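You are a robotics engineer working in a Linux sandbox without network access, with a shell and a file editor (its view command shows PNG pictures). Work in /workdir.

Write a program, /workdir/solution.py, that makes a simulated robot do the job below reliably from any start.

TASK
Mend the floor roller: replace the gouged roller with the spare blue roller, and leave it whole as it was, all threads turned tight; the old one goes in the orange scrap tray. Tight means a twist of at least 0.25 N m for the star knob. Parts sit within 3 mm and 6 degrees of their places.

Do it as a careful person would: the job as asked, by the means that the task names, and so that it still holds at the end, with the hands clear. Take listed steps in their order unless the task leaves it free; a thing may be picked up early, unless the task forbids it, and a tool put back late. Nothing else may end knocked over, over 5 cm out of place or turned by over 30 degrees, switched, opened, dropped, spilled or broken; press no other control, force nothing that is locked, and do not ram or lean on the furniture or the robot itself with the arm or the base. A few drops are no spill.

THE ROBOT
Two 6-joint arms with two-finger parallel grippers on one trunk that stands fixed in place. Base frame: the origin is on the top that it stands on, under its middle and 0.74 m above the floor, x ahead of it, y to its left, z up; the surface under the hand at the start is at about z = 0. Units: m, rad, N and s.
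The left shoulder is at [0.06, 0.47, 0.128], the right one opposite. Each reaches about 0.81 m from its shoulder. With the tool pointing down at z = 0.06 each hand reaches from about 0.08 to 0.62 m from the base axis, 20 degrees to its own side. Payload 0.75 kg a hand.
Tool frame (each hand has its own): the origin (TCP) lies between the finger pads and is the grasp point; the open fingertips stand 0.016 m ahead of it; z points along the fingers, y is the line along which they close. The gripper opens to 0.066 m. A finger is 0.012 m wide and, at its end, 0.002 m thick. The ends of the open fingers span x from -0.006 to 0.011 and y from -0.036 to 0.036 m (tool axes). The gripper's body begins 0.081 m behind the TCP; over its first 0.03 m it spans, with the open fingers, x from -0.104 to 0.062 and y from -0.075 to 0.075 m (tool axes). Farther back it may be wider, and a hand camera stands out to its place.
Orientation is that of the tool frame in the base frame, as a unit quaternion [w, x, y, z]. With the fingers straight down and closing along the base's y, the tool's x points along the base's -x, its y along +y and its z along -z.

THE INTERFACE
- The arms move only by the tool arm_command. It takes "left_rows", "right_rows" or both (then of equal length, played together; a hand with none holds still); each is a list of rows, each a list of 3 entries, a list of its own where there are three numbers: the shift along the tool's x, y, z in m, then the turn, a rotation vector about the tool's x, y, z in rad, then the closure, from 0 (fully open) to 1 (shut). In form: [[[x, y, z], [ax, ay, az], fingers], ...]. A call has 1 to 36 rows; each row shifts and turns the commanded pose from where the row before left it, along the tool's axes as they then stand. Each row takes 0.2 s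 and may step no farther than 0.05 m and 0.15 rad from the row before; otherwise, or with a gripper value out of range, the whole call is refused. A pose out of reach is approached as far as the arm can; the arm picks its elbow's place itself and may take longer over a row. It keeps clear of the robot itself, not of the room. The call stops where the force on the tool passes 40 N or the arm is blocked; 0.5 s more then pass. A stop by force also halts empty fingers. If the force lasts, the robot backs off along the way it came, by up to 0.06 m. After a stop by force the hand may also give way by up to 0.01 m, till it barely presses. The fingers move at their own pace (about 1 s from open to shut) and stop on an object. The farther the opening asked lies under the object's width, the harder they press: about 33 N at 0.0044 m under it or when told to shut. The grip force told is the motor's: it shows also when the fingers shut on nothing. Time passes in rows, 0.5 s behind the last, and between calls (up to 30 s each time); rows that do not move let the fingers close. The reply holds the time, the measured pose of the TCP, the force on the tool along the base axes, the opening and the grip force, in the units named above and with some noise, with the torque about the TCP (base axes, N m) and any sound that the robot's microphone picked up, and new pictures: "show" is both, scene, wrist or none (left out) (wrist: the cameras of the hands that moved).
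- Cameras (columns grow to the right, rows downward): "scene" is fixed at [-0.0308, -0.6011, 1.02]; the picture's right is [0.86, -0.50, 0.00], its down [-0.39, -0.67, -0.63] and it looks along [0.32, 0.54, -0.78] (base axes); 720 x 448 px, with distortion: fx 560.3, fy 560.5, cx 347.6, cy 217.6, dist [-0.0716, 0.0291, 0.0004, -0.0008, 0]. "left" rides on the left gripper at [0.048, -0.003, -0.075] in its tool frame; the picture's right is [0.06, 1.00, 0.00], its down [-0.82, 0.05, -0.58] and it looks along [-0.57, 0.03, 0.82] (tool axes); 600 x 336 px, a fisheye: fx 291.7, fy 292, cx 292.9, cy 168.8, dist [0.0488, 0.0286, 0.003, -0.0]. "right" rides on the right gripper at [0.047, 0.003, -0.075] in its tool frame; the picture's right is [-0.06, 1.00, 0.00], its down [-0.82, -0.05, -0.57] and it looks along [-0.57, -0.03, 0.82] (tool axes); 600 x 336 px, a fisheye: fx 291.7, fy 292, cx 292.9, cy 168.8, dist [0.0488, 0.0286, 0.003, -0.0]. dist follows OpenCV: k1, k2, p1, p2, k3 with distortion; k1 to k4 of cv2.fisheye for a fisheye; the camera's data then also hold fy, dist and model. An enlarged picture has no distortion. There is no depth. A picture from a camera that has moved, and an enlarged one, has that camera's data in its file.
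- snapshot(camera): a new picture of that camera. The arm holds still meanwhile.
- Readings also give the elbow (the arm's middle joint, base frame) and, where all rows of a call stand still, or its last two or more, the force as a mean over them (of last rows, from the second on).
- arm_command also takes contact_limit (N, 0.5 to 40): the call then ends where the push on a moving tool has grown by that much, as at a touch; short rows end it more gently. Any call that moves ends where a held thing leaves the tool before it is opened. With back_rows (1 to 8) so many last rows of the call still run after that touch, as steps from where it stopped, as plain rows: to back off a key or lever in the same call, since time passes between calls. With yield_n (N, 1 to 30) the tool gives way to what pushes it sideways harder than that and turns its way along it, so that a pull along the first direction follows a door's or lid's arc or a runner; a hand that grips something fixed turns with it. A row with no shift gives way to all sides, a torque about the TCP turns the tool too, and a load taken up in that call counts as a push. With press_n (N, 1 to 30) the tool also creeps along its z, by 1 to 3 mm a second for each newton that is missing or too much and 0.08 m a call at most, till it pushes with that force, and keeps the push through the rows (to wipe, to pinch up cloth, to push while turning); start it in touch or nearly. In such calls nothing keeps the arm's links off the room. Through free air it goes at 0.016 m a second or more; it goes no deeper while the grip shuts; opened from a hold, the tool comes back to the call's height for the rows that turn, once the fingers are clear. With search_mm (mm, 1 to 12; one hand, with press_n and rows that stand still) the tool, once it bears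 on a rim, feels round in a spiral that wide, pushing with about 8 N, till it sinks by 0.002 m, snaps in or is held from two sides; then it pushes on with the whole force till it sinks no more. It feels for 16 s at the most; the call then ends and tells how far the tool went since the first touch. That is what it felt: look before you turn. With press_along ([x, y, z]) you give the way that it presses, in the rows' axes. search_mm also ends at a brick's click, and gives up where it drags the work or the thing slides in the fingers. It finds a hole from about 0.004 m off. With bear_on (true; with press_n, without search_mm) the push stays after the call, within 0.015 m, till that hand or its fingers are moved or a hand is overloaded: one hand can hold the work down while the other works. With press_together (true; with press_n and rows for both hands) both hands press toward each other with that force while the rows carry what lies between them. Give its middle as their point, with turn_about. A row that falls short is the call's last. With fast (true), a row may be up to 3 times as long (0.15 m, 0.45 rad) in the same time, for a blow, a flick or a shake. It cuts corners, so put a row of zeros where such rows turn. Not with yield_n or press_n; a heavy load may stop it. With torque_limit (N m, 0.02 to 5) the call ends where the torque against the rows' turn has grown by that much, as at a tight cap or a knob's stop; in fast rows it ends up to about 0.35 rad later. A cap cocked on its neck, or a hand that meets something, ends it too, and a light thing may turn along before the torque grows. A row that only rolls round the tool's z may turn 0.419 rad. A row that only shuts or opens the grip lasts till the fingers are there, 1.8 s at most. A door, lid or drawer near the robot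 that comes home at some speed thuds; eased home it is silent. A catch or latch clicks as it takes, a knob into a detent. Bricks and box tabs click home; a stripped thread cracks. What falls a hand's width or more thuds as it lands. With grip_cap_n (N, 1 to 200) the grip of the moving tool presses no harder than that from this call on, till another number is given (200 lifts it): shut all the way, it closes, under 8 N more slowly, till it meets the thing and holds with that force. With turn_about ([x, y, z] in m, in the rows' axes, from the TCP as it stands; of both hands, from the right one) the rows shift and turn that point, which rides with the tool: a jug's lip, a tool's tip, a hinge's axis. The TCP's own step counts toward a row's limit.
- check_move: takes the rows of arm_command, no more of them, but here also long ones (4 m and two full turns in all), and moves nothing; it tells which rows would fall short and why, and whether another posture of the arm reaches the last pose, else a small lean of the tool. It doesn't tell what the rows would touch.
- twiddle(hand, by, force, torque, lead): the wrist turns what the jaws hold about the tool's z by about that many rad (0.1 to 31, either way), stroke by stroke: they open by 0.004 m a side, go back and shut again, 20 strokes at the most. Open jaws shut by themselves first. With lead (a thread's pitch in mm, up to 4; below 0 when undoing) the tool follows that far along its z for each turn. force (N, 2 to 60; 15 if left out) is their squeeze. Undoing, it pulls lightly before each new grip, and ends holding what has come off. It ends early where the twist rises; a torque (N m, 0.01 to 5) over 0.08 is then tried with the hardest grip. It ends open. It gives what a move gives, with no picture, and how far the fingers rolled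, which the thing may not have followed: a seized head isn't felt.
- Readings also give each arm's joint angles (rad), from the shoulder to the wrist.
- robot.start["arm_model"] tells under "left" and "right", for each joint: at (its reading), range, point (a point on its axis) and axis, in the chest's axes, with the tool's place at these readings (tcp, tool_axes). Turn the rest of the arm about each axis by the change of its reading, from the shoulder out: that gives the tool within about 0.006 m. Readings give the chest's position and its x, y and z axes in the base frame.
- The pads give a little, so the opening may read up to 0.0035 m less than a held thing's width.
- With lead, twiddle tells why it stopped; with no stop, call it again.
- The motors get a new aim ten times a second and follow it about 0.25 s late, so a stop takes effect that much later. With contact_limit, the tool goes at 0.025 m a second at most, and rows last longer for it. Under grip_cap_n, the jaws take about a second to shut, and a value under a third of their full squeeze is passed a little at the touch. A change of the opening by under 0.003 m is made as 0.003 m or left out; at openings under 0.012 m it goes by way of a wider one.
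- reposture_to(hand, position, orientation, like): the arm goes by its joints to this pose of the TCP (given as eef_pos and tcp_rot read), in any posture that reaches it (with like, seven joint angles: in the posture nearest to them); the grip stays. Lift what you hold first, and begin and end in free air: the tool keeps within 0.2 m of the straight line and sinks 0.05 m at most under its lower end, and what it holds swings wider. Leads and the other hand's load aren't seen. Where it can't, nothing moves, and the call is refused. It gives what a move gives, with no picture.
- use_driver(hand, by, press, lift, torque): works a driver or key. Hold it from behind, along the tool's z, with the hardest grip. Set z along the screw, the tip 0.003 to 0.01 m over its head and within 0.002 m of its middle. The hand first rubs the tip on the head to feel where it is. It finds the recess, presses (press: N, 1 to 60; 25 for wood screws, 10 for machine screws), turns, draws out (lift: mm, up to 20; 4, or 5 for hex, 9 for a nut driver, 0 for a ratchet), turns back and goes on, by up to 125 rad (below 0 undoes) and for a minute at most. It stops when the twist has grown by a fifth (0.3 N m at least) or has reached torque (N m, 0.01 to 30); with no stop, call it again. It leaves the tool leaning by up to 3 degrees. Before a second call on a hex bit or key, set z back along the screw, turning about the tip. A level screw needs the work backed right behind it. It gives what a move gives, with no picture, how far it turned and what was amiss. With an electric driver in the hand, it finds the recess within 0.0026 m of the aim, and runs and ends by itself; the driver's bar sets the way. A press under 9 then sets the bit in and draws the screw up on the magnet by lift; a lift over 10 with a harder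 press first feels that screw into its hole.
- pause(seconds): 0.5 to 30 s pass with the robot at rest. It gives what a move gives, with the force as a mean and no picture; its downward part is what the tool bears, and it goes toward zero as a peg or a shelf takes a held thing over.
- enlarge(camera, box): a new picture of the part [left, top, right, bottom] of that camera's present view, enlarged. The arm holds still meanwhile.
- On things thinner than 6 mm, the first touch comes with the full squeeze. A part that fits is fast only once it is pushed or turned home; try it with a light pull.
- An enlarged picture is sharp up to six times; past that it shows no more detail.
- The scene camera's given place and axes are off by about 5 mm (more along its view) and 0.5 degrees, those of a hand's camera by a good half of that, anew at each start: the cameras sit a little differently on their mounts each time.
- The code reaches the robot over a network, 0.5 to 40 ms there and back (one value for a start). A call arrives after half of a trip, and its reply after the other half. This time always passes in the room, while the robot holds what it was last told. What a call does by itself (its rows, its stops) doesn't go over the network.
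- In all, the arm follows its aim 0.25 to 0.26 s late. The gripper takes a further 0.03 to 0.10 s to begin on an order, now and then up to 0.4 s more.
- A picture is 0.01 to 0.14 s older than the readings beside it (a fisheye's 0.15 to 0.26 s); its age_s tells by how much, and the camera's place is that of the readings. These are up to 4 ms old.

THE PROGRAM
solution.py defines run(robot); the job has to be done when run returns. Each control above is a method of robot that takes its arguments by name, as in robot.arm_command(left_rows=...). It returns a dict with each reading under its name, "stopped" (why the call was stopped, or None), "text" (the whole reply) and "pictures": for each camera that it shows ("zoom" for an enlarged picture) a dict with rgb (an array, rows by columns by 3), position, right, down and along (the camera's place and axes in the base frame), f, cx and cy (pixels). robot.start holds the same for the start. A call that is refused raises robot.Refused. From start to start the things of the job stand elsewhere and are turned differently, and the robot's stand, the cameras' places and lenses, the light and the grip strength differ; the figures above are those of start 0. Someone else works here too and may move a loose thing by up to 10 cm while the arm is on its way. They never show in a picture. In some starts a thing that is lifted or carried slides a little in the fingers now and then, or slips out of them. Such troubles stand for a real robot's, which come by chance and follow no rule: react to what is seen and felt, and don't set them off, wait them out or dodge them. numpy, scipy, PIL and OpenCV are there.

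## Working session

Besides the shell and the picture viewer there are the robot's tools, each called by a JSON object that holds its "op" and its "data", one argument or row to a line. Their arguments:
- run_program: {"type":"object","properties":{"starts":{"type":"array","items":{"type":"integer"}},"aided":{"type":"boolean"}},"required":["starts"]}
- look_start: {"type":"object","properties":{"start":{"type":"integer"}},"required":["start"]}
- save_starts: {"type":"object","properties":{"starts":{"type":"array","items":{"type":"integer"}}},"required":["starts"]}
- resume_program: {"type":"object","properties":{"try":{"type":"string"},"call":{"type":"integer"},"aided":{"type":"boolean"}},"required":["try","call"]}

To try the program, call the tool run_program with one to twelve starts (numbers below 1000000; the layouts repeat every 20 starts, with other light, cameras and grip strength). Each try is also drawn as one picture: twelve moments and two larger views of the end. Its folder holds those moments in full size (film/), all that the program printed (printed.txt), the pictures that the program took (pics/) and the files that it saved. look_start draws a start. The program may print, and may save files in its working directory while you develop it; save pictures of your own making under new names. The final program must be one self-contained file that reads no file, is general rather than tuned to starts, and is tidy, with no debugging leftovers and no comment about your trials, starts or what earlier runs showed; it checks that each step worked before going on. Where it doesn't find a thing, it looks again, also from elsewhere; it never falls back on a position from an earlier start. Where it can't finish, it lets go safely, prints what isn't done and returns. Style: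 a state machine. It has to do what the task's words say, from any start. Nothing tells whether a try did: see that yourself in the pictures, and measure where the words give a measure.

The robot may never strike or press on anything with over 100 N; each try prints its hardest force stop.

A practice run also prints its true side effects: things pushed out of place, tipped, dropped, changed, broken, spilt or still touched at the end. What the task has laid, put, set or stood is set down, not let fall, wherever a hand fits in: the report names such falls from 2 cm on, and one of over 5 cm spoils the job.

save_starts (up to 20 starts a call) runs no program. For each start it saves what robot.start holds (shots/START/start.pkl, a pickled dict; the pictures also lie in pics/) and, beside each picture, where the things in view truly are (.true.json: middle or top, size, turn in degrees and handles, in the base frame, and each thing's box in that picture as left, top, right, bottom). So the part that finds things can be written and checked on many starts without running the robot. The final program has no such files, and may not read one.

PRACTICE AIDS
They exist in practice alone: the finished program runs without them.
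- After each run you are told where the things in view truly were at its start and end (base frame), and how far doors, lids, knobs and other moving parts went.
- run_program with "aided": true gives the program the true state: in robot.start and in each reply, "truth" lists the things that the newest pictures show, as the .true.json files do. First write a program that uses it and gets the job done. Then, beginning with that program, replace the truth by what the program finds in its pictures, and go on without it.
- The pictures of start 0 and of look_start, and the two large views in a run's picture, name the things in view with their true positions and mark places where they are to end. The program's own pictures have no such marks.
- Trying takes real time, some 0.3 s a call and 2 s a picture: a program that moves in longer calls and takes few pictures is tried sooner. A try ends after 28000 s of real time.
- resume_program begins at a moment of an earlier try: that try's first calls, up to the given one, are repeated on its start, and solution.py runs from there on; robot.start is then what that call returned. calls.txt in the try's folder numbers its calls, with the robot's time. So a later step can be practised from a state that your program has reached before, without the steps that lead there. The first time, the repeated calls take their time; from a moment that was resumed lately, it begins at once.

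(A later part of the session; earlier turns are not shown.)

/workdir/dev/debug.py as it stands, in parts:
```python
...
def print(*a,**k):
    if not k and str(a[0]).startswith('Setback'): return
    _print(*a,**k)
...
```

View /workdir/pics/z.png

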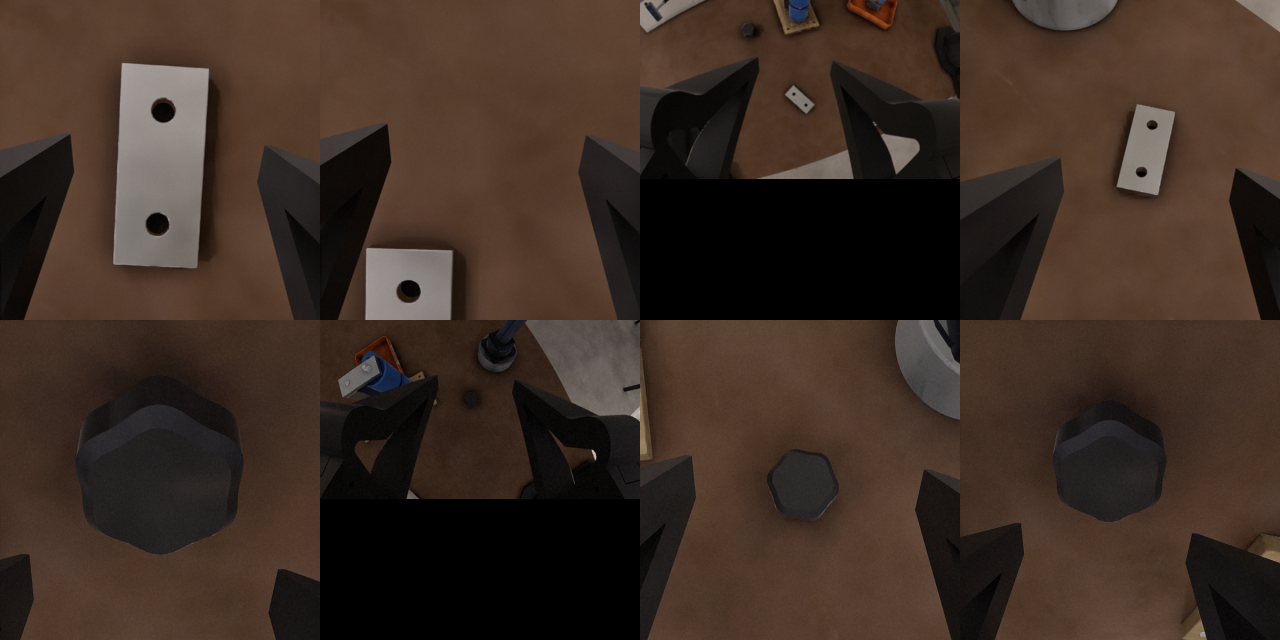

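{"op": "run_program", "data": {
  "starts": [352,353,354,355,356,357,358,359,360,361,362,363],
  "aided": false
}}

```text
start 352: the program ran to its end; ended at 676 s after 370 calls; force stops 0; side effects: none; picture: runs/045_start352/film.png
truly, at the start (base frame, m): blue roller middle [0.25, 0.1, 0.049], turned -90.0 degrees; nylon spacer middle [0.25, 0.1, 0.082], turned -90.0 degrees; spare blue roller middle [0.129, -0.132, 0.029], turned -153.0 degrees; nylon spacer middle [0.25, 0.1, 0.148], turned -90.0 degrees; blue roller middle [0.25, 0.1, 0.181], turned -90.0 degrees; side plate bar middle [0.271, 0.1, 0.215], turned -90.0 degrees; star knob middle [0.25, 0.1, 0.233], turned -90.0 degrees; gouged roller middle [0.25, 0.1, 0.115], turned -90.0 degrees; scrap top [0.323, -0.071, 0.004], turned 81.0 degrees; hand roller frame middle [0.4, 0.1, 0.121], turned -90.0 degrees; roller leaflet middle [0.439, 0.449, 0.133], turned -108.0 degrees; orange scrap tray middle [0.323, -0.071, 0.015], turned 81.0 degrees
truly, at the end (base frame, m): blue roller middle [0.25, 0.1, 0.049], turned -90.0 degrees; nylon spacer middle [0.25, 0.1, 0.082], turned -90.0 degrees; spare blue roller middle [0.25, 0.1, 0.115], turned -153.0 degrees; nylon spacer middle [0.25, 0.1, 0.148], turned -80.0 degrees; blue roller middle [0.251, 0.1, 0.181], turned -100.0 degrees; side plate bar middle [0.271, 0.1, 0.215], turned -90.0 degrees; star knob middle [0.25, 0.1, 0.233], turned -110.0 degrees; gouged roller middle [0.328, -0.075, 0.033], turned -118.0 degrees; scrap top [0.323, -0.071, 0.004], turned 81.0 degrees; roller leaflet middle [0.439, 0.449, 0.133], turned -108.0 degrees; hand roller frame middle [0.4, 0.1, 0.121], turned -90.0 degrees
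The floor roller is mended.

start 353: the program ran to its end; ended at 657 s after 358 calls; force stops 0; side effects: none; picture: runs/045_start353/film.png
truly, at the start (base frame, m): blue roller middle [0.25, 0.05, 0.049], turned -90.0 degrees; nylon spacer middle [0.25, 0.05, 0.082], turned -90.0 degrees; spare blue roller middle [0.277, -0.048, 0.029], turned -110.0 degrees; blue roller middle [0.25, 0.05, 0.181], turned -90.0 degrees; side plate bar middle [0.271, 0.05, 0.215], turned -90.0 degrees; star knob middle [0.25, 0.05, 0.233], turned -90.0 degrees; gouged roller middle [0.25, 0.05, 0.115], turned -90.0 degrees; scrap top [0.294, -0.187, 0.004], turned -1.0 degrees; roller leaflet middle [0.478, 0.388, 0.133], turned -82.0 degrees; orange scrap tray middle [0.294, -0.187, 0.015], turned -1.0 degrees
truly, at the end (base frame, m): blue roller middle [0.25, 0.05, 0.049], turned -90.0 degrees; nylon spacer middle [0.25, 0.051, 0.082], turned -90.0 degrees; spare blue roller middle [0.25, 0.051, 0.115], turned -120.0 degrees; blue roller middle [0.25, 0.051, 0.181], turned -101.0 degrees; side plate bar middle [0.27, 0.05, 0.215], turned -91.0 degrees; star knob middle [0.25, 0.05, 0.233], turned -113.0 degrees; gouged roller middle [0.299, -0.186, 0.033], turned -138.0 degrees; scrap top [0.294, -0.187, 0.004], turned -1.0 degrees; roller leaflet middle [0.478, 0.388, 0.133], turned -82.0 degrees
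The floor roller is mended.

start 354: the program ran to its end; ended at 670 s after 369 calls; force stops 0; side effects: none; picture: runs/045_start354/film.png
truly, at the start (base frame, m): blue roller middle [0.25, 0.1, 0.049], turned -90.0 degrees; nylon spacer middle [0.25, 0.1, 0.082], turned -90.0 degrees; spare blue roller middle [0.132, -0.152, 0.029], turned -120.0 degrees; nylon spacer middle [0.25, 0.1, 0.148], turned -90.0 degrees; blue roller middle [0.25, 0.1, 0.181], turned -90.0 degrees; side plate bar middle [0.271, 0.1, 0.215], turned -90.0 degrees; star knob middle [0.25, 0.1, 0.233], turned -90.0 degrees; gouged roller middle [0.25, 0.1, 0.115], turned -90.0 degrees; scrap top [0.35, -0.17, 0.004], turned -90.0 degrees; roller leaflet middle [0.475, 0.401, 0.133], turned -81.0 degrees; hand roller frame middle [0.4, 0.1, 0.121], turned -90.0 degrees; orange scrap tray middle [0.35, -0.17, 0.015], turned -90.0 degrees
truly, at the end (base frame, m): blue roller middle [0.25, 0.1, 0.049], turned -90.0 degrees; spare blue roller middle [0.25, 0.101, 0.115], turned -90.0 degrees; blue roller middle [0.25, 0.101, 0.181], turned -90.0 degrees; side plate bar middle [0.271, 0.1, 0.215], turned -89.0 degrees; star knob middle [0.25, 0.1, 0.233], turned -110.0 degrees; gouged roller middle [0.355, -0.172, 0.033], turned -127.0 degrees; scrap top [0.35, -0.17, 0.004], turned -90.0 degrees; roller leaflet middle [0.475, 0.401, 0.133], turned -81.0 degrees; hand roller frame middle [0.4, 0.1, 0.121], turned -90.0 degrees
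Setback in lift: the side plate has not come up
Setback in recover: the left arm was stopped: stopped in row 1 (left hand): the held thing left the tool; the commanded pose is now the measured one
The floor roller is mended.

start 355: the program ran to its end; ended at 679 s after 362 calls; force stops 0; side effects: none; picture: runs/045_start355/film.png
truly, at the start (base frame, m): blue roller middle [0.3, 0.05, 0.049], turned -90.0 degrees; nylon spacer middle [0.3, 0.05, 0.082], turned -90.0 degrees; spare blue roller middle [0.336, 0.148, 0.029], turned -44.0 degrees; blue roller middle [0.3, 0.05, 0.181], turned -90.0 degrees; side plate bar middle [0.321, 0.05, 0.215], turned -90.0 degrees; star knob middle [0.3, 0.05, 0.233], turned -90.0 degrees; gouged roller middle [0.3, 0.05, 0.115], turned -90.0 degrees; scrap top [0.217, -0.165, 0.004], turned 165.0 degrees; hand roller frame middle [0.45, 0.05, 0.121], turned -90.0 degrees; orange scrap tray middle [0.217, -0.165, 0.015], turned 165.0 degrees
truly, at the end (base frame, m): blue roller middle [0.3, 0.051, 0.049], turned -90.0 degrees; nylon spacer middle [0.3, 0.05, 0.082], turned -90.0 degrees; spare blue roller middle [0.3, 0.051, 0.115], turned 25.0 degrees; nylon spacer middle [0.3, 0.05, 0.148], turned -91.0 degrees; blue roller middle [0.3, 0.05, 0.181], turned -91.0 degrees; side plate bar middle [0.321, 0.051, 0.215], turned -90.0 degrees; star knob middle [0.3, 0.05, 0.233], turned -88.0 degrees; gouged roller middle [0.226, -0.165, 0.033], turned -155.0 degrees; scrap top [0.217, -0.165, 0.004], turned 165.0 degrees; roller leaflet middle [0.544, 0.405, 0.133], turned -104.0 degrees
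The floor roller is mended.

start 356: the program ran to its end; ended at 641 s after 354 calls; force stops 0; side effects: none; picture: runs/045_start356/film.png
truly, at the start (base frame, m): blue roller middle [0.25, 0.1, 0.049], turned -90.0 degrees; nylon spacer middle [0.25, 0.1, 0.082], turned -90.0 degrees; spare blue roller middle [0.31, -0.02, 0.029], turned -154.0 degrees; nylon spacer middle [0.25, 0.1, 0.148], turned -90.0 degrees; blue roller middle [0.25, 0.1, 0.181], turned -90.0 degrees; side plate bar middle [0.271, 0.1, 0.215], turned -90.0 degrees; star knob middle [0.25, 0.1, 0.233], turned -90.0 degrees; gouged roller middle [0.25, 0.1, 0.115], turned -90.0 degrees; scrap top [0.35, -0.17, 0.004], turned -90.0 degrees; hand roller frame middle [0.4, 0.1, 0.121], turned -90.0 degrees; roller leaflet middle [0.439, 0.42, 0.133], turned -98.0 degrees; orange scrap tray middle [0.35, -0.17, 0.015], turned -90.0 degrees
truly, at the end (base frame, m): blue roller middle [0.25, 0.1, 0.049], turned -90.0 degrees; nylon spacer middle [0.25, 0.1, 0.082], turned -90.0 degrees; spare blue roller middle [0.25, 0.101, 0.115], turned -143.0 degrees; nylon spacer middle [0.25, 0.1, 0.148], turned -90.0 degrees; blue roller middle [0.25, 0.1, 0.181], turned -99.0 degrees; side plate bar middle [0.272, 0.1, 0.215], turned -90.0 degrees; star knob middle [0.25, 0.1, 0.233], turned -101.0 degrees; gouged roller middle [0.357, -0.172, 0.033], turned -137.0 degrees; scrap top [0.35, -0.17, 0.004], turned -90.0 degrees; roller leaflet middle [0.439, 0.42, 0.133], turned -98.0 degrees; hand roller frame middle [0.4, 0.1, 0.121], turned -90.0 degrees
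The floor roller is mended.

start 357: the program ran to its end; ended at 697 s after 395 calls; force stops 0; side effects: none; picture: runs/045_start357/film.png
truly, at the start (base frame, m): blue roller middle [0.25, 0.1, 0.049], turned -90.0 degrees; spare blue roller middle [0.17, -0.171, 0.029], turned 118.0 degrees; blue roller middle [0.25, 0.1, 0.181], turned -90.0 degrees; side plate bar middle [0.271, 0.1, 0.215], turned -90.0 degrees; star knob middle [0.25, 0.1, 0.233], turned -90.0 degrees; gouged roller middle [0.25, 0.1, 0.115], turned -90.0 degrees; scrap top [0.297, -0.09, 0.004], turned 81.0 degrees; hand roller frame middle [0.4, 0.1, 0.121], turned -90.0 degrees; orange scrap tray middle [0.297, -0.09, 0.015], turned 81.0 degrees; roller leaflet middle [0.453, 0.438, 0.133], turned -75.0 degrees
truly, at the end (base frame, m): blue roller middle [0.25, 0.1, 0.049], turned -90.0 degrees; spare blue roller middle [0.251, 0.1, 0.115], turned -161.0 degrees; nylon spacer middle [0.25, 0.1, 0.148], turned -92.0 degrees; blue roller middle [0.251, 0.1, 0.181], turned -90.0 degrees; side plate bar middle [0.271, 0.1, 0.215], turned -90.0 degrees; star knob middle [0.25, 0.1, 0.233], turned -102.0 degrees; gouged roller middle [0.299, -0.095, 0.033], turned -118.0 degrees; scrap top [0.297, -0.09, 0.004], turned 81.0 degrees; roller leaflet middle [0.453, 0.438, 0.133], turned -75.0 degrees; hand roller frame middle [0.4, 0.1, 0.121], turned -90.0 degrees
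Setback in thread_on: the spare roller does not get down to its seat
Setback in lift: the side plate has not come up
Setback in recover: the left arm was stopped: stopped in row 1 (left hand): the held thing left the tool; the commanded pose is now the measured one
The floor roller is mended.

start 358: the program ran to its end; ended at 673 s after 351 calls; force stops 0; side effects: none; picture: runs/045_start358/film.png
truly, at the start (base frame, m): blue roller middle [0.15, 0.0, 0.049], turned -90.0 degrees; nylon spacer middle [0.15, 0.0, 0.082], turned -90.0 degrees; spare blue roller middle [0.144, -0.123, 0.029], turned -161.0 degrees; nylon spacer middle [0.15, 0.0, 0.148], turned -90.0 degrees; blue roller middle [0.15, 0.0, 0.181], turned -90.0 degrees; side plate bar middle [0.171, 0.0, 0.215], turned -90.0 degrees; star knob middle [0.15, 0.0, 0.233], turned -90.0 degrees; gouged roller middle [0.15, 0.0, 0.115], turned -90.0 degrees; scrap top [0.25, -0.27, 0.004], turned -90.0 degrees; roller leaflet middle [0.385, 0.361, 0.133], turned -73.0 degrees; hand roller frame middle [0.3, 0.0, 0.121], turned -90.0 degrees; orange scrap tray middle [0.25, -0.27, 0.015], turned -90.0 degrees
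truly, at the end (base frame, m): blue roller middle [0.15, 0.0, 0.049], turned -90.0 degrees; nylon spacer middle [0.15, 0.0, 0.082], turned -90.0 degrees; spare blue roller middle [0.149, 0.0, 0.115], turned -160.0 degrees; nylon spacer middle [0.149, 0.0, 0.148], turned -100.0 degrees; blue roller middle [0.15, 0.0, 0.181], turned -96.0 degrees; side plate bar middle [0.17, 0.0, 0.215], turned -90.0 degrees; star knob middle [0.15, 0.0, 0.233], turned -143.0 degrees; gouged roller middle [0.25, -0.269, 0.033], turned -128.0 degrees; scrap top [0.25, -0.27, 0.004], turned -90.0 degrees; roller leaflet middle [0.385, 0.361, 0.133], turned -73.0 degrees; orange scrap tray middle [0.25, -0.27, 0.015], turned -90.0 degrees
The floor roller is mended.

start 359: the program ran to its end; ended at 670 s after 373 calls; force stops 0; side effects: none; picture: runs/045_start359/film.png
truly, at the start (base frame, m): blue roller middle [0.25, 0.1, 0.049], turned -90.0 degrees; nylon spacer middle [0.25, 0.1, 0.082], turned -90.0 degrees; spare blue roller middle [0.291, -0.032, 0.029], turned 175.0 degrees; nylon spacer middle [0.25, 0.1, 0.148], turned -90.0 degrees; blue roller middle [0.25, 0.1, 0.181], turned -90.0 degrees; side plate bar middle [0.271, 0.1, 0.215], turned -90.0 degrees; star knob middle [0.25, 0.1, 0.233], turned -90.0 degrees; gouged roller middle [0.25, 0.1, 0.115], turned -90.0 degrees; scrap top [0.35, -0.17, 0.004], turned -90.0 degrees; hand roller frame middle [0.4, 0.1, 0.121], turned -90.0 degrees; roller leaflet middle [0.487, 0.385, 0.133], turned -99.0 degrees; orange scrap tray middle [0.35, -0.17, 0.015], turned -90.0 degrees
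truly, at the end (base frame, m): blue roller middle [0.25, 0.1, 0.049], turned -90.0 degrees; spare blue roller middle [0.25, 0.101, 0.115], turned -154.0 degrees; nylon spacer middle [0.25, 0.1, 0.148], turned -91.0 degrees; blue roller middle [0.25, 0.1, 0.181], turned -96.0 degrees; side plate bar middle [0.271, 0.1, 0.215], turned -90.0 degrees; star knob middle [0.25, 0.1, 0.233], turned -105.0 degrees; gouged roller middle [0.353, -0.174, 0.033], turned -127.0 degrees; scrap top [0.35, -0.17, 0.004], turned -90.0 degrees; roller leaflet middle [0.487, 0.385, 0.133], turned -99.0 degrees; hand roller frame middle [0.4, 0.1, 0.121], turned -90.0 degrees
Setback in lift: the left arm was stopped: stopped in row 7 (left hand): the held thing left the tool; the commanded pose is now the measured one
The floor roller is mended.

start 360: the program ran to its end; ended at 728 s after 396 calls; force stops 0; side effects: none; picture: runs/045_start360/film.png
truly, at the start (base frame, m): blue roller middle [0.3, 0.05, 0.049], turned -90.0 degrees; nylon spacer middle [0.3, 0.05, 0.082], turned -90.0 degrees; spare blue roller middle [0.198, -0.027, 0.029], turned 62.0 degrees; nylon spacer middle [0.3, 0.05, 0.148], turned -90.0 degrees; blue roller middle [0.3, 0.05, 0.181], turned -90.0 degrees; side plate bar middle [0.321, 0.05, 0.215], turned -90.0 degrees; star knob middle [0.3, 0.05, 0.233], turned -90.0 degrees; gouged roller middle [0.3, 0.05, 0.115], turned -90.0 degrees; scrap top [0.331, -0.153, 0.004], turned 88.0 degrees; roller leaflet middle [0.502, 0.407, 0.133], turned -74.0 degrees; orange scrap tray middle [0.331, -0.153, 0.015], turned 88.0 degrees
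truly, at the end (base frame, m): blue roller middle [0.3, 0.05, 0.049], turned -90.0 degrees; nylon spacer middle [0.3, 0.051, 0.082], turned -90.0 degrees; spare blue roller middle [0.3, 0.05, 0.115], turned 71.0 degrees; nylon spacer middle [0.3, 0.05, 0.148], turned -101.0 degrees; blue roller middle [0.3, 0.05, 0.181], turned -95.0 degrees; side plate bar middle [0.321, 0.05, 0.215], turned -90.0 degrees; star knob middle [0.3, 0.05, 0.233], turned -116.0 degrees; gouged roller middle [0.334, -0.153, 0.033], turned -98.0 degrees; scrap top [0.331, -0.153, 0.004], turned 88.0 degrees; roller leaflet middle [0.502, 0.407, 0.133], turned -74.0 degrees
The floor roller is mended.

start 361: the program ran to its end; ended at 629 s after 348 calls; force stops 0; side effects: none; picture: runs/045_start361/film.png
truly, at the start (base frame, m): blue roller middle [0.25, 0.1, 0.049], turned -90.0 degrees; spare blue roller middle [0.285, -0.016, 0.029], turned -58.0 degrees; blue roller middle [0.25, 0.1, 0.181], turned -90.0 degrees; side plate bar middle [0.271, 0.1, 0.215], turned -90.0 degrees; star knob middle [0.25, 0.1, 0.233], turned -90.0 degrees; gouged roller middle [0.25, 0.1, 0.115], turned -90.0 degrees; scrap top [0.241, -0.163, 0.004], turned -126.0 degrees; hand roller frame middle [0.4, 0.1, 0.121], turned -90.0 degrees; orange scrap tray middle [0.241, -0.163, 0.015], turned -126.0 degrees
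truly, at the end (base frame, m): blue roller middle [0.25, 0.1, 0.049], turned -90.0 degrees; spare blue roller middle [0.25, 0.1, 0.115], turned -58.0 degrees; blue roller middle [0.249, 0.1, 0.181], turned -90.0 degrees; side plate bar middle [0.271, 0.1, 0.215], turned -90.0 degrees; star knob middle [0.25, 0.1, 0.233], turned -103.0 degrees; gouged roller middle [0.235, -0.168, 0.033], turned -149.0 degrees; scrap top [0.241, -0.163, 0.004], turned -126.0 degrees; roller leaflet middle [0.482, 0.433, 0.133], turned -90.0 degrees; hand roller frame middle [0.399, 0.1, 0.121], turned -90.0 degrees
The floor roller is mended.

start 362: the program ran to its end; ended at 652 s after 364 calls; force stops 0; side effects: none; picture: runs/045_start362/film.png
truly, at the start (base frame, m): blue roller middle [0.3, 0.1, 0.049], turned -90.0 degrees; spare blue roller middle [0.346, -0.012, 0.029], turned 83.0 degrees; blue roller middle [0.3, 0.1, 0.181], turned -90.0 degrees; side plate bar middle [0.321, 0.1, 0.215], turned -90.0 degrees; star knob middle [0.3, 0.1, 0.233], turned -90.0 degrees; gouged roller middle [0.3, 0.1, 0.115], turned -90.0 degrees; scrap top [0.291, -0.152, 0.004], turned 47.0 degrees; hand roller frame middle [0.45, 0.1, 0.121], turned -90.0 degrees
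truly, at the end (base frame, m): blue roller middle [0.3, 0.1, 0.049], turned -90.0 degrees; nylon spacer middle [0.3, 0.1, 0.082], turned -90.0 degrees; spare blue roller middle [0.3, 0.101, 0.115], turned 83.0 degrees; blue roller middle [0.301, 0.1, 0.181], turned -91.0 degrees; side plate bar middle [0.322, 0.101, 0.215], turned -90.0 degrees; star knob middle [0.3, 0.1, 0.233], turned -101.0 degrees; gouged roller middle [0.297, -0.154, 0.033], turned -155.0 degrees; scrap top [0.291, -0.152, 0.004], turned 47.0 degrees; roller leaflet middle [0.566, 0.406, 0.133], turned -86.0 degrees
The floor roller is mended.

start 363: the program ran to its end; ended at 669 s after 363 calls; force stops 0; side effects: none; picture: runs/045_start363/film.png
truly, at the start (base frame, m): blue roller middle [0.2, 0.0, 0.049], turned -90.0 degrees; nylon spacer middle [0.2, 0.0, 0.082], turned -90.0 degrees; spare blue roller middle [0.194, -0.098, 0.029], turned -94.0 degrees; nylon spacer middle [0.2, 0.0, 0.148], turned -90.0 degrees; blue roller middle [0.2, 0.0, 0.181], turned -90.0 degrees; side plate bar middle [0.221, 0.0, 0.215], turned -90.0 degrees; star knob middle [0.2, 0.0, 0.233], turned -90.0 degrees; gouged roller middle [0.2, 0.0, 0.115], turned -90.0 degrees; scrap top [0.3, -0.27, 0.004], turned -90.0 degrees; roller leaflet middle [0.421, 0.312, 0.133], turned -108.0 degrees; hand roller frame middle [0.35, 0.0, 0.121], turned -90.0 degrees; orange scrap tray middle [0.3, -0.27, 0.015], turned -90.0 degrees
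truly, at the end (base frame, m): blue roller middle [0.2, 0.0, 0.049], turned -90.0 degrees; nylon spacer middle [0.2, 0.0, 0.082], turned -90.0 degrees; spare blue roller middle [0.2, 0.0, 0.115], turned -94.0 degrees; nylon spacer middle [0.2, 0.0, 0.148], turned -81.0 degrees; blue roller middle [0.2, 0.0, 0.181], turned -100.0 degrees; side plate bar middle [0.221, 0.001, 0.215], turned -90.0 degrees; star knob middle [0.2, 0.0, 0.233], turned -110.0 degrees; gouged roller middle [0.302, -0.272, 0.033], turned -123.0 degrees; scrap top [0.3, -0.27, 0.004], turned -90.0 degrees; roller leaflet middle [0.421, 0.312, 0.133], turned -108.0 degrees; orange scrap tray middle [0.3, -0.27, 0.015], turned -90.0 degrees
The floor roller is mended.
```

```bash
cd /workdir; tail -8 runs/045_start355/calls.txt; tail -8 runs/044_start340/calls.txt; cmp solution.py dev/solution_final_044.py && cat > solution.py <<'E'
import numpy as np
from scipy.spatial.transform import Rotation
def run(robot):
    s=robot.start
    h=min(('left','right'),key=lambda n:abs(s[n+'_eef_pos'][1]))
    w,x,y,z=s[h+'_tcp_rot'];R=Rotation.from_quat([x,y,z,w]).as_matrix()
    up=R.T@np.array([0,0,1.]);o=1-0.05/0.066;Z=[0,0,0]
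    def go(deg,f,n=1,show=None):
        k={'show':show} if show else {}
        return robot.arm_command(**{h+'_rows':[[Z,(up*np.radians(deg)).tolist(),f]]*n},**k)
    def knob(r):
        t=[t for t in r.get('truth',[]) if 'knob' in str(t.get('name',''))]
        return {k:v for k,v in t[0].items() if 'turn' in k} if t else str(r.get('truth'))[:150]
    go(3,o,4)
    print('free',[round(go(-3,o)[h+'_moment'][2],2) for _ in range(4)])
    r=go(0,1.0,1,'wrist');print('gripped',r[h+'_moment'][2],knob(r))
    for i in range(9):
        r=go(-1,1.0,1,'wrist');print('turn',i+1,r[h+'_moment'][2],knob(r))
        if r[h+'_moment'][2]>0.7: break
    go(0,o)
E
```

```text
355 668.8 s arm_command
356 670.3 s arm_command
357 671.2 s arm_command
358 673.0 s arm_command
359 673.0 s enlarge
360 673.8 s enlarge
361 675.1 s reposture_to
362 679.2 s arm_command
344 638.7 s arm_command
345 640.2 s arm_command
346 641.2 s arm_command
347 642.9 s arm_command
348 642.9 s enlarge
349 643.5 s enlarge
350 644.9 s reposture_to
351 649.1 s arm_command
```

{"op": "resume_program", "data": {
  "try": "045_start355",
  "call": 357,
  "aided": true
}}

```text
start 355: the program ran to its end; ended at 682 s after 13 calls; force stops 0; side effects: none; picture: runs/046_start355/film.png
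truly, at the start (base frame, m): blue roller middle [0.3, 0.05, 0.049], turned -90.0 degrees; nylon spacer middle [0.3, 0.05, 0.082], turned -90.0 degrees; spare blue roller middle [0.336, 0.148, 0.029], turned -44.0 degrees; blue roller middle [0.3, 0.05, 0.181], turned -90.0 degrees; side plate bar middle [0.321, 0.05, 0.215], turned -90.0 degrees; star knob middle [0.3, 0.05, 0.233], turned -90.0 degrees; gouged roller middle [0.3, 0.05, 0.115], turned -90.0 degrees; scrap top [0.217, -0.165, 0.004], turned 165.0 degrees; hand roller frame middle [0.45, 0.05, 0.121], turned -90.0 degrees; orange scrap tray middle [0.217, -0.165, 0.015], turned 165.0 degrees
truly, at the end (base frame, m): blue roller middle [0.3, 0.05, 0.049], turned -90.0 degrees; nylon spacer middle [0.3, 0.05, 0.082], turned -90.0 degrees; spare blue roller middle [0.3, 0.05, 0.115], turned 25.0 degrees; nylon spacer middle [0.3, 0.049, 0.148], turned -91.0 degrees; blue roller middle [0.3, 0.049, 0.181], turned -91.0 degrees; side plate bar middle [0.321, 0.05, 0.215], turned -90.0 degrees; star knob middle [0.3, 0.05, 0.233], turned -89.0 degrees; gouged roller middle [0.226, -0.165, 0.033], turned -155.0 degrees; scrap top [0.217, -0.165, 0.004], turned 165.0 degrees; hand roller frame middle [0.45, 0.05, 0.121], turned -90.0 degrees; orange scrap tray middle [0.217, -0.165, 0.015], turned 165.0 degrees
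free [0.0, 0.05, 0.05, 0.01]
gripped 0.06 {}
turn 1 0.37 {}
turn 2 0.33 {}
turn 3 0.35 {}
turn 4 0.65 {}
turn 5 0.65 {}
turn 6 0.78 {}
```

{"op": "resume_program", "data": {
  "try": "044_start340",
  "call": 346,
  "aided": true
}}

```text
start 340: the program ran to its end; ended at 655 s after 16 calls; force stops 0; side effects: none; picture: runs/047_start340/film.png
truly, at the start (base frame, m): blue roller middle [0.3, 0.05, 0.049], turned -90.0 degrees; nylon spacer middle [0.3, 0.05, 0.082], turned -90.0 degrees; spare blue roller middle [0.198, -0.027, 0.029], turned 62.0 degrees; nylon spacer middle [0.3, 0.05, 0.148], turned -90.0 degrees; blue roller middle [0.3, 0.05, 0.181], turned -90.0 degrees; side plate bar middle [0.321, 0.05, 0.215], turned -90.0 degrees; star knob middle [0.3, 0.05, 0.233], turned -90.0 degrees; gouged roller middle [0.3, 0.05, 0.115], turned -90.0 degrees; scrap top [0.331, -0.153, 0.004], turned 88.0 degrees; roller leaflet middle [0.502, 0.407, 0.133], turned -74.0 degrees; orange scrap tray middle [0.331, -0.153, 0.015], turned 88.0 degrees
truly, at the end (base frame, m): blue roller middle [0.3, 0.05, 0.049], turned -90.0 degrees; nylon spacer middle [0.3, 0.05, 0.082], turned -90.0 degrees; spare blue roller middle [0.3, 0.05, 0.115], turned 60.0 degrees; blue roller middle [0.3, 0.05, 0.181], turned -90.0 degrees; side plate bar middle [0.321, 0.05, 0.215], turned -90.0 degrees; star knob middle [0.3, 0.05, 0.233], turned -97.0 degrees; gouged roller middle [0.334, -0.152, 0.033], turned -137.0 degrees; scrap top [0.331, -0.153, 0.004], turned 88.0 degrees; hand roller frame middle [0.449, 0.05, 0.121], turned -90.0 degrees; orange scrap tray middle [0.331, -0.153, 0.015], turned 88.0 degrees; roller leaflet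 middle [0.502, 0.407, 0.133], turned -74.0 degrees
free [0.03, 0.03, 0.05, 0.02]
gripped -0.07 {}
turn 1 0.29 {}
turn 2 0.46 {}
turn 3 0.39 {}
turn 4 0.65 {}
turn 5 0.69 {}
turn 6 0.51 {}
turn 7 0.61 {}
turn 8 0.69 {}
turn 9 0.78 {}
```

```bash
cd /workdir && cp dev/solution_final_044.py solution.py && cmp solution.py runs/045_start363/solution.py && echo same
```

```text
same
```

{"op": "run_program", "data": {
  "starts": [364,365,366,367,368,369,370,371,372,373,374,375],
  "aided": false
}}

```text
start 364: the program ran to its end; ended at 682 s after 400 calls; force stops 0; side effects: none; picture: runs/048_start364/film.png
truly, at the start (base frame, m): blue roller middle [0.3, 0.0, 0.049], turned -90.0 degrees; nylon spacer middle [0.3, 0.0, 0.082], turned -90.0 degrees; spare blue roller middle [0.199, -0.067, 0.029], turned -21.0 degrees; nylon spacer middle [0.3, 0.0, 0.148], turned -90.0 degrees; blue roller middle [0.3, 0.0, 0.181], turned -90.0 degrees; side plate bar middle [0.321, 0.0, 0.215], turned -90.0 degrees; star knob middle [0.3, 0.0, 0.233], turned -90.0 degrees; gouged roller middle [0.3, 0.0, 0.115], turned -90.0 degrees; scrap top [0.253, -0.28, 0.004], turned 46.0 degrees; hand roller frame middle [0.45, 0.0, 0.121], turned -90.0 degrees; roller leaflet middle [0.528, 0.359, 0.133], turned -106.0 degrees; orange scrap tray middle [0.253, -0.28, 0.015], turned 46.0 degrees
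truly, at the end (base frame, m): blue roller middle [0.3, 0.0, 0.049], turned -90.0 degrees; nylon spacer middle [0.3, 0.0, 0.082], turned -89.0 degrees; spare blue roller middle [0.3, 0.0, 0.115], turned -36.0 degrees; nylon spacer middle [0.3, 0.001, 0.148], turned -78.0 degrees; blue roller middle [0.3, 0.0, 0.181], turned -90.0 degrees; side plate bar middle [0.321, 0.001, 0.215], turned -90.0 degrees; star knob middle [0.3, 0.0, 0.233], turned -127.0 degrees; gouged roller middle [0.253, -0.283, 0.033], turned -135.0 degrees; scrap top [0.253, -0.28, 0.004], turned 46.0 degrees; roller leaflet middle [0.528, 0.359, 0.133], turned -106.0 degrees; orange scrap tray middle [0.253, -0.28, 0.015], turned 46.0 degrees
Setback in bring: the left arm was stopped: stopped in row 12 (left hand): the held thing left the tool; the commanded pose is now the measured one
The floor roller is mended.

start 365: the program ran to its end; ended at 649 s after 354 calls; force stops 0; side effects: none; picture: runs/048_start365/film.png
truly, at the start (base frame, m): blue roller middle [0.3, 0.05, 0.049], turned -90.0 degrees; nylon spacer middle [0.3, 0.05, 0.082], turned -90.0 degrees; spare blue roller middle [0.114, -0.067, 0.029], turned -178.0 degrees; nylon spacer middle [0.3, 0.05, 0.148], turned -90.0 degrees; blue roller middle [0.3, 0.05, 0.181], turned -90.0 degrees; side plate bar middle [0.321, 0.05, 0.215], turned -90.0 degrees; star knob middle [0.3, 0.05, 0.233], turned -90.0 degrees; gouged roller middle [0.3, 0.05, 0.115], turned -90.0 degrees; scrap top [0.4, -0.22, 0.004], turned -90.0 degrees; roller leaflet middle [0.569, 0.4, 0.133], turned -78.0 degrees; orange scrap tray middle [0.4, -0.22, 0.015], turned -90.0 degrees
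truly, at the end (base frame, m): blue roller middle [0.3, 0.05, 0.049], turned -90.0 degrees; nylon spacer middle [0.3, 0.05, 0.082], turned -90.0 degrees; spare blue roller middle [0.3, 0.051, 0.115], turned 22.0 degrees; blue roller middle [0.3, 0.05, 0.181], turned -81.0 degrees; side plate bar middle [0.321, 0.05, 0.215], turned -90.0 degrees; star knob middle [0.3, 0.05, 0.233], turned -104.0 degrees; gouged roller middle [0.406, -0.221, 0.033], turned -120.0 degrees; scrap top [0.4, -0.22, 0.004], turned -90.0 degrees; roller leaflet middle [0.569, 0.4, 0.133], turned -78.0 degrees; orange scrap tray middle [0.4, -0.22, 0.015], turned -90.0 degrees
The floor roller is mended.

start 366: the program ran to its end; ended at 657 s after 371 calls; force stops 0; side effects: none; picture: runs/048_start366/film.png
truly, at the start (base frame, m): blue roller middle [0.25, 0.05, 0.049], turned -90.0 degrees; nylon spacer middle [0.25, 0.05, 0.082], turned -90.0 degrees; spare blue roller middle [0.185, -0.089, 0.029], turned -45.0 degrees; nylon spacer middle [0.25, 0.05, 0.148], turned -90.0 degrees; blue roller middle [0.25, 0.05, 0.181], turned -90.0 degrees; side plate bar middle [0.271, 0.05, 0.215], turned -90.0 degrees; star knob middle [0.25, 0.05, 0.233], turned -90.0 degrees; gouged roller middle [0.25, 0.05, 0.115], turned -90.0 degrees; scrap top [0.35, -0.22, 0.004], turned -90.0 degrees; roller leaflet middle [0.462, 0.381, 0.133], turned -95.0 degrees; orange scrap tray middle [0.35, -0.22, 0.015], turned -90.0 degrees
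truly, at the end (base frame, m): blue roller middle [0.25, 0.05, 0.049], turned -90.0 degrees; nylon spacer middle [0.25, 0.05, 0.082], turned -90.0 degrees; spare blue roller middle [0.25, 0.051, 0.115], turned -34.0 degrees; nylon spacer middle [0.25, 0.05, 0.148], turned -92.0 degrees; blue roller middle [0.25, 0.05, 0.181], turned -101.0 degrees; side plate bar middle [0.271, 0.05, 0.215], turned -90.0 degrees; star knob middle [0.25, 0.05, 0.233], turned -104.0 degrees; gouged roller middle [0.356, -0.22, 0.033], turned -111.0 degrees; scrap top [0.35, -0.22, 0.004], turned -90.0 degrees; roller leaflet middle [0.462, 0.381, 0.133], turned -95.0 degrees; orange scrap tray middle [0.35, -0.22, 0.015], turned -90.0 degrees
The floor roller is mended.

start 367: the program ran to its end; ended at 669 s after 366 calls; force stops 0; side effects: none; picture: runs/048_start367/film.png
truly, at the start (base frame, m): blue roller middle [0.3, 0.05, 0.049], turned -90.0 degrees; nylon spacer middle [0.3, 0.05, 0.082], turned -90.0 degrees; spare blue roller middle [0.298, -0.054, 0.029], turned -157.0 degrees; nylon spacer middle [0.3, 0.05, 0.148], turned -90.0 degrees; blue roller middle [0.3, 0.05, 0.181], turned -90.0 degrees; side plate bar middle [0.321, 0.05, 0.215], turned -90.0 degrees; star knob middle [0.3, 0.05, 0.233], turned -90.0 degrees; gouged roller middle [0.3, 0.05, 0.115], turned -90.0 degrees; scrap top [0.4, -0.22, 0.004], turned -90.0 degrees; roller leaflet middle [0.56, 0.38, 0.133], turned -85.0 degrees; orange scrap tray middle [0.4, -0.22, 0.015], turned -90.0 degrees
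truly, at the end (base frame, m): blue roller middle [0.3, 0.05, 0.049], turned -90.0 degrees; nylon spacer middle [0.3, 0.05, 0.082], turned -90.0 degrees; spare blue roller middle [0.3, 0.051, 0.115], turned -157.0 degrees; nylon spacer middle [0.301, 0.05, 0.148], turned 19.0 degrees; blue roller middle [0.301, 0.05, 0.181], turned -91.0 degrees; side plate bar middle [0.321, 0.051, 0.215], turned -90.0 degrees; star knob middle [0.3, 0.05, 0.233], turned -97.0 degrees; gouged roller middle [0.406, -0.217, 0.033], turned -109.0 degrees; scrap top [0.4, -0.22, 0.004], turned -90.0 degrees; roller leaflet middle [0.56, 0.38, 0.133], turned -85.0 degrees; orange scrap tray middle [0.4, -0.22, 0.015], turned -90.0 degrees
The floor roller is mended.

start 368: the program ran to its end; ended at 699 s after 375 calls; force stops 0; side effects: none; picture: runs/048_start368/film.png
truly, at the start (base frame, m): blue roller middle [0.15, 0.0, 0.049], turned -90.0 degrees; spare blue roller middle [0.14, -0.09, 0.029], turned -157.0 degrees; blue roller middle [0.15, 0.0, 0.181], turned -90.0 degrees; side plate bar middle [0.171, 0.0, 0.215], turned -90.0 degrees; star knob middle [0.15, 0.0, 0.233], turned -90.0 degrees; gouged roller middle [0.15, 0.0, 0.115], turned -90.0 degrees; scrap top [0.25, -0.27, 0.004], turned -90.0 degrees; hand roller frame middle [0.3, 0.0, 0.121], turned -90.0 degrees; roller leaflet middle [0.454, 0.277, 0.133], turned -82.0 degrees; orange scrap tray middle [0.25, -0.27, 0.015], turned -90.0 degrees
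truly, at the end (base frame, m): blue roller middle [0.15, 0.0, 0.049], turned -90.0 degrees; nylon spacer middle [0.15, 0.0, 0.082], turned -90.0 degrees; spare blue roller middle [0.15, 0.001, 0.115], turned -178.0 degrees; nylon spacer middle [0.15, 0.0, 0.148], turned -56.0 degrees; blue roller middle [0.15, 0.0, 0.181], turned -91.0 degrees; side plate bar middle [0.171, 0.001, 0.215], turned -90.0 degrees; star knob middle [0.15, 0.0, 0.233], turned -111.0 degrees; gouged roller middle [0.255, -0.273, 0.033], turned -127.0 degrees; scrap top [0.25, -0.27, 0.004], turned -90.0 degrees; roller leaflet middle [0.454, 0.277, 0.133], turned -82.0 degrees; orange scrap tray middle [0.25, -0.27, 0.015], turned -90.0 degrees
The floor roller is mended.

start 369: the program ran to its end; ended at 657 s after 369 calls; force stops 0; side effects: none; picture: runs/048_start369/film.png
truly, at the start (base frame, m): blue roller middle [0.25, 0.1, 0.049], turned -90.0 degrees; spare blue roller middle [0.175, -0.038, 0.029], turned -107.0 degrees; blue roller middle [0.25, 0.1, 0.181], turned -90.0 degrees; side plate bar middle [0.271, 0.1, 0.215], turned -90.0 degrees; star knob middle [0.25, 0.1, 0.233], turned -90.0 degrees; gouged roller middle [0.25, 0.1, 0.115], turned -90.0 degrees; scrap top [0.35, -0.17, 0.004], turned -90.0 degrees; hand roller frame middle [0.4, 0.1, 0.121], turned -90.0 degrees; roller leaflet middle [0.475, 0.428, 0.133], turned -91.0 degrees; orange scrap tray middle [0.35, -0.17, 0.015], turned -90.0 degrees
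truly, at the end (base frame, m): blue roller middle [0.25, 0.1, 0.049], turned -90.0 degrees; spare blue roller middle [0.25, 0.1, 0.115], turned -138.0 degrees; blue roller middle [0.25, 0.1, 0.181], turned -90.0 degrees; side plate bar middle [0.271, 0.1, 0.215], turned -90.0 degrees; star knob middle [0.25, 0.1, 0.233], turned -105.0 degrees; gouged roller middle [0.356, -0.164, 0.033], turned -121.0 degrees; scrap top [0.35, -0.17, 0.004], turned -90.0 degrees; roller leaflet middle [0.475, 0.428, 0.133], turned -91.0 degrees
The floor roller is mended.

start 370: the program ran to its end; ended at 680 s after 363 calls; force stops 0; side effects: none; picture: runs/048_start370/film.png
truly, at the start (base frame, m): blue roller middle [0.2, 0.1, 0.049], turned -90.0 degrees; spare blue roller middle [0.205, -0.027, 0.029], turned -39.0 degrees; blue roller middle [0.2, 0.1, 0.181], turned -90.0 degrees; side plate bar middle [0.221, 0.1, 0.215], turned -90.0 degrees; star knob middle [0.2, 0.1, 0.233], turned -90.0 degrees; gouged roller middle [0.2, 0.1, 0.115], turned -90.0 degrees; scrap top [0.3, -0.17, 0.004], turned -90.0 degrees; hand roller frame middle [0.35, 0.1, 0.121], turned -90.0 degrees; roller leaflet middle [0.384, 0.392, 0.133], turned -107.0 degrees; orange scrap tray middle [0.3, -0.17, 0.015], turned -90.0 degrees
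truly, at the end (base frame, m): blue roller middle [0.2, 0.1, 0.049], turned -90.0 degrees; spare blue roller middle [0.2, 0.101, 0.115], turned -27.0 degrees; blue roller middle [0.2, 0.1, 0.181], turned -82.0 degrees; side plate bar middle [0.221, 0.101, 0.215], turned -90.0 degrees; star knob middle [0.2, 0.1, 0.233], turned -107.0 degrees; gouged roller middle [0.3, -0.18, 0.033], turned -136.0 degrees; scrap top [0.3, -0.17, 0.004], turned -90.0 degrees; roller leaflet middle [0.384, 0.392, 0.133], turned -107.0 degrees; hand roller frame middle [0.349, 0.1, 0.121], turned -90.0 degrees
The floor roller is mended.

start 371: the program ran to its end; ended at 662 s after 371 calls; force stops 0; side effects: none; picture: runs/048_start371/film.png
truly, at the start (base frame, m): blue roller middle [0.25, 0.0, 0.049], turned -90.0 degrees; nylon spacer middle [0.25, 0.0, 0.082], turned -90.0 degrees; spare blue roller middle [0.329, 0.092, 0.029], turned 100.0 degrees; nylon spacer middle [0.25, 0.0, 0.148], turned -90.0 degrees; blue roller middle [0.25, 0.0, 0.181], turned -90.0 degrees; side plate bar middle [0.271, 0.0, 0.215], turned -90.0 degrees; star knob middle [0.25, 0.0, 0.233], turned -90.0 degrees; gouged roller middle [0.25, 0.0, 0.115], turned -90.0 degrees; scrap top [0.318, -0.135, 0.004], turned -88.0 degrees; roller leaflet middle [0.447, 0.366, 0.133], turned -72.0 degrees
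truly, at the end (base frame, m): blue roller middle [0.25, 0.0, 0.049], turned -90.0 degrees; nylon spacer middle [0.25, 0.0, 0.082], turned -90.0 degrees; spare blue roller middle [0.25, 0.0, 0.115], turned 172.0 degrees; nylon spacer middle [0.25, 0.0, 0.148], turned 4.0 degrees; blue roller middle [0.25, 0.0, 0.181], turned -73.0 degrees; side plate bar middle [0.271, 0.0, 0.215], turned -90.0 degrees; star knob middle [0.25, 0.0, 0.233], turned -119.0 degrees; gouged roller middle [0.324, -0.137, 0.033], turned -103.0 degrees; scrap top [0.318, -0.135, 0.004], turned -88.0 degrees; roller leaflet middle [0.447, 0.366, 0.133], turned -72.0 degrees
Setback in bring: the left arm was stopped: stopped in row 25 (left hand): the held thing left the tool; the commanded pose is now the measured one
The floor roller is mended.

start 372: the program ran to its end; ended at 659 s after 364 calls; force stops 0; side effects: none; picture: runs/048_start372/film.png
truly, at the start (base frame, m): blue roller middle [0.25, 0.1, 0.049], turned -90.0 degrees; nylon spacer middle [0.25, 0.1, 0.082], turned -90.0 degrees; spare blue roller middle [0.129, -0.132, 0.029], turned -153.0 degrees; nylon spacer middle [0.25, 0.1, 0.148], turned -90.0 degrees; blue roller middle [0.25, 0.1, 0.181], turned -90.0 degrees; side plate bar middle [0.271, 0.1, 0.215], turned -90.0 degrees; star knob middle [0.25, 0.1, 0.233], turned -90.0 degrees; gouged roller middle [0.25, 0.1, 0.115], turned -90.0 degrees; scrap top [0.323, -0.071, 0.004], turned 81.0 degrees; hand roller frame middle [0.4, 0.1, 0.121], turned -90.0 degrees; roller leaflet middle [0.439, 0.449, 0.133], turned -108.0 degrees; orange scrap tray middle [0.323, -0.071, 0.015], turned 81.0 degrees
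truly, at the end (base frame, m): blue roller middle [0.25, 0.1, 0.049], turned -90.0 degrees; nylon spacer middle [0.25, 0.1, 0.082], turned -90.0 degrees; spare blue roller middle [0.25, 0.101, 0.115], turned -150.0 degrees; nylon spacer middle [0.25, 0.1, 0.148], turned -158.0 degrees; blue roller middle [0.25, 0.1, 0.181], turned -100.0 degrees; side plate bar middle [0.271, 0.1, 0.215], turned -90.0 degrees; star knob middle [0.25, 0.1, 0.233], turned -103.0 degrees; gouged roller middle [0.327, -0.072, 0.033], turned -119.0 degrees; scrap top [0.323, -0.071, 0.004], turned 81.0 degrees; roller leaflet middle [0.439, 0.449, 0.133], turned -108.0 degrees; hand roller frame middle [0.4, 0.1, 0.121], turned -90.0 degrees
The floor roller is mended.

start 373: the program ran to its end; ended at 663 s after 383 calls; force stops 0; side effects: none; picture: runs/048_start373/film.png
truly, at the start (base frame, m): blue roller middle [0.25, 0.05, 0.049], turned -90.0 degrees; nylon spacer middle [0.25, 0.05, 0.082], turned -90.0 degrees; spare blue roller middle [0.277, -0.048, 0.029], turned -110.0 degrees; blue roller middle [0.25, 0.05, 0.181], turned -90.0 degrees; side plate bar middle [0.271, 0.05, 0.215], turned -90.0 degrees; star knob middle [0.25, 0.05, 0.233], turned -90.0 degrees; gouged roller middle [0.25, 0.05, 0.115], turned -90.0 degrees; scrap top [0.294, -0.187, 0.004], turned -1.0 degrees; hand roller frame middle [0.4, 0.05, 0.121], turned -90.0 degrees; orange scrap tray middle [0.294, -0.187, 0.015], turned -1.0 degrees; roller leaflet middle [0.478, 0.388, 0.133], turned -82.0 degrees
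truly, at the end (base frame, m): blue roller middle [0.25, 0.051, 0.049], turned -90.0 degrees; nylon spacer middle [0.25, 0.051, 0.082], turned -90.0 degrees; spare blue roller middle [0.25, 0.051, 0.115], turned -120.0 degrees; blue roller middle [0.25, 0.051, 0.181], turned -94.0 degrees; side plate bar middle [0.271, 0.05, 0.215], turned -90.0 degrees; star knob middle [0.25, 0.05, 0.233], turned -96.0 degrees; gouged roller middle [0.3, -0.189, 0.033], turned -147.0 degrees; scrap top [0.294, -0.187, 0.004], turned -1.0 degrees; roller leaflet middle [0.478, 0.388, 0.133], turned -82.0 degrees; orange scrap tray middle [0.294, -0.187, 0.015], turned -1.0 degrees
The floor roller is mended.

start 374: the program ran to its end; ended at 645 s after 364 calls; force stops 0; side effects: none; picture: runs/048_start374/film.png
truly, at the start (base frame, m): blue roller middle [0.25, 0.1, 0.049], turned -90.0 degrees; nylon spacer middle [0.25, 0.1, 0.082], turned -90.0 degrees; spare blue roller middle [0.132, -0.152, 0.029], turned -120.0 degrees; nylon spacer middle [0.25, 0.1, 0.148], turned -90.0 degrees; blue roller middle [0.25, 0.1, 0.181], turned -90.0 degrees; side plate bar middle [0.271, 0.1, 0.215], turned -90.0 degrees; star knob middle [0.25, 0.1, 0.233], turned -90.0 degrees; gouged roller middle [0.25, 0.1, 0.115], turned -90.0 degrees; scrap top [0.35, -0.17, 0.004], turned -90.0 degrees; roller leaflet middle [0.475, 0.401, 0.133], turned -81.0 degrees; hand roller frame middle [0.4, 0.1, 0.121], turned -90.0 degrees; orange scrap tray middle [0.35, -0.17, 0.015], turned -90.0 degrees
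truly, at the end (base frame, m): blue roller middle [0.25, 0.1, 0.049], turned -90.0 degrees; spare blue roller middle [0.25, 0.101, 0.115], turned -99.0 degrees; blue roller middle [0.25, 0.101, 0.181], turned -90.0 degrees; side plate bar middle [0.271, 0.1, 0.215], turned -91.0 degrees; star knob middle [0.25, 0.1, 0.233], turned -101.0 degrees; gouged roller middle [0.355, -0.172, 0.033], turned -137.0 degrees; scrap top [0.35, -0.17, 0.004], turned -90.0 degrees; roller leaflet middle [0.475, 0.401, 0.133], turned -81.0 degrees; hand roller frame middle [0.399, 0.1, 0.121], turned -90.0 degrees
The floor roller is mended.

start 375: the program ran to its end; ended at 598 s after 343 calls; force stops 0; side effects: none; picture: runs/048_start375/film.png
truly, at the start (base frame, m): blue roller middle [0.3, 0.05, 0.049], turned -90.0 degrees; nylon spacer middle [0.3, 0.05, 0.082], turned -90.0 degrees; spare blue roller middle [0.336, 0.148, 0.029], turned -44.0 degrees; nylon spacer middle [0.3, 0.05, 0.148], turned -90.0 degrees; blue roller middle [0.3, 0.05, 0.181], turned -90.0 degrees; side plate bar middle [0.321, 0.05, 0.215], turned -90.0 degrees; star knob middle [0.3, 0.05, 0.233], turned -90.0 degrees; gouged roller middle [0.3, 0.05, 0.115], turned -90.0 degrees; scrap top [0.217, -0.165, 0.004], turned 165.0 degrees; hand roller frame middle [0.45, 0.05, 0.121], turned -90.0 degrees; orange scrap tray middle [0.217, -0.165, 0.015], turned 165.0 degrees
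truly, at the end (base frame, m): blue roller middle [0.3, 0.05, 0.049], turned -90.0 degrees; nylon spacer middle [0.3, 0.05, 0.082], turned -90.0 degrees; spare blue roller middle [0.3, 0.051, 0.115], turned -16.0 degrees; nylon spacer middle [0.3, 0.05, 0.148], turned -91.0 degrees; blue roller middle [0.3, 0.051, 0.181], turned -101.0 degrees; side plate bar middle [0.321, 0.05, 0.215], turned -90.0 degrees; star knob middle [0.3, 0.05, 0.233], turned -96.0 degrees; gouged roller middle [0.219, -0.167, 0.033], turned -154.0 degrees; scrap top [0.217, -0.165, 0.004], turned 165.0 degrees; roller leaflet middle [0.544, 0.405, 0.133], turned -104.0 degrees
The floor roller is mended.
```

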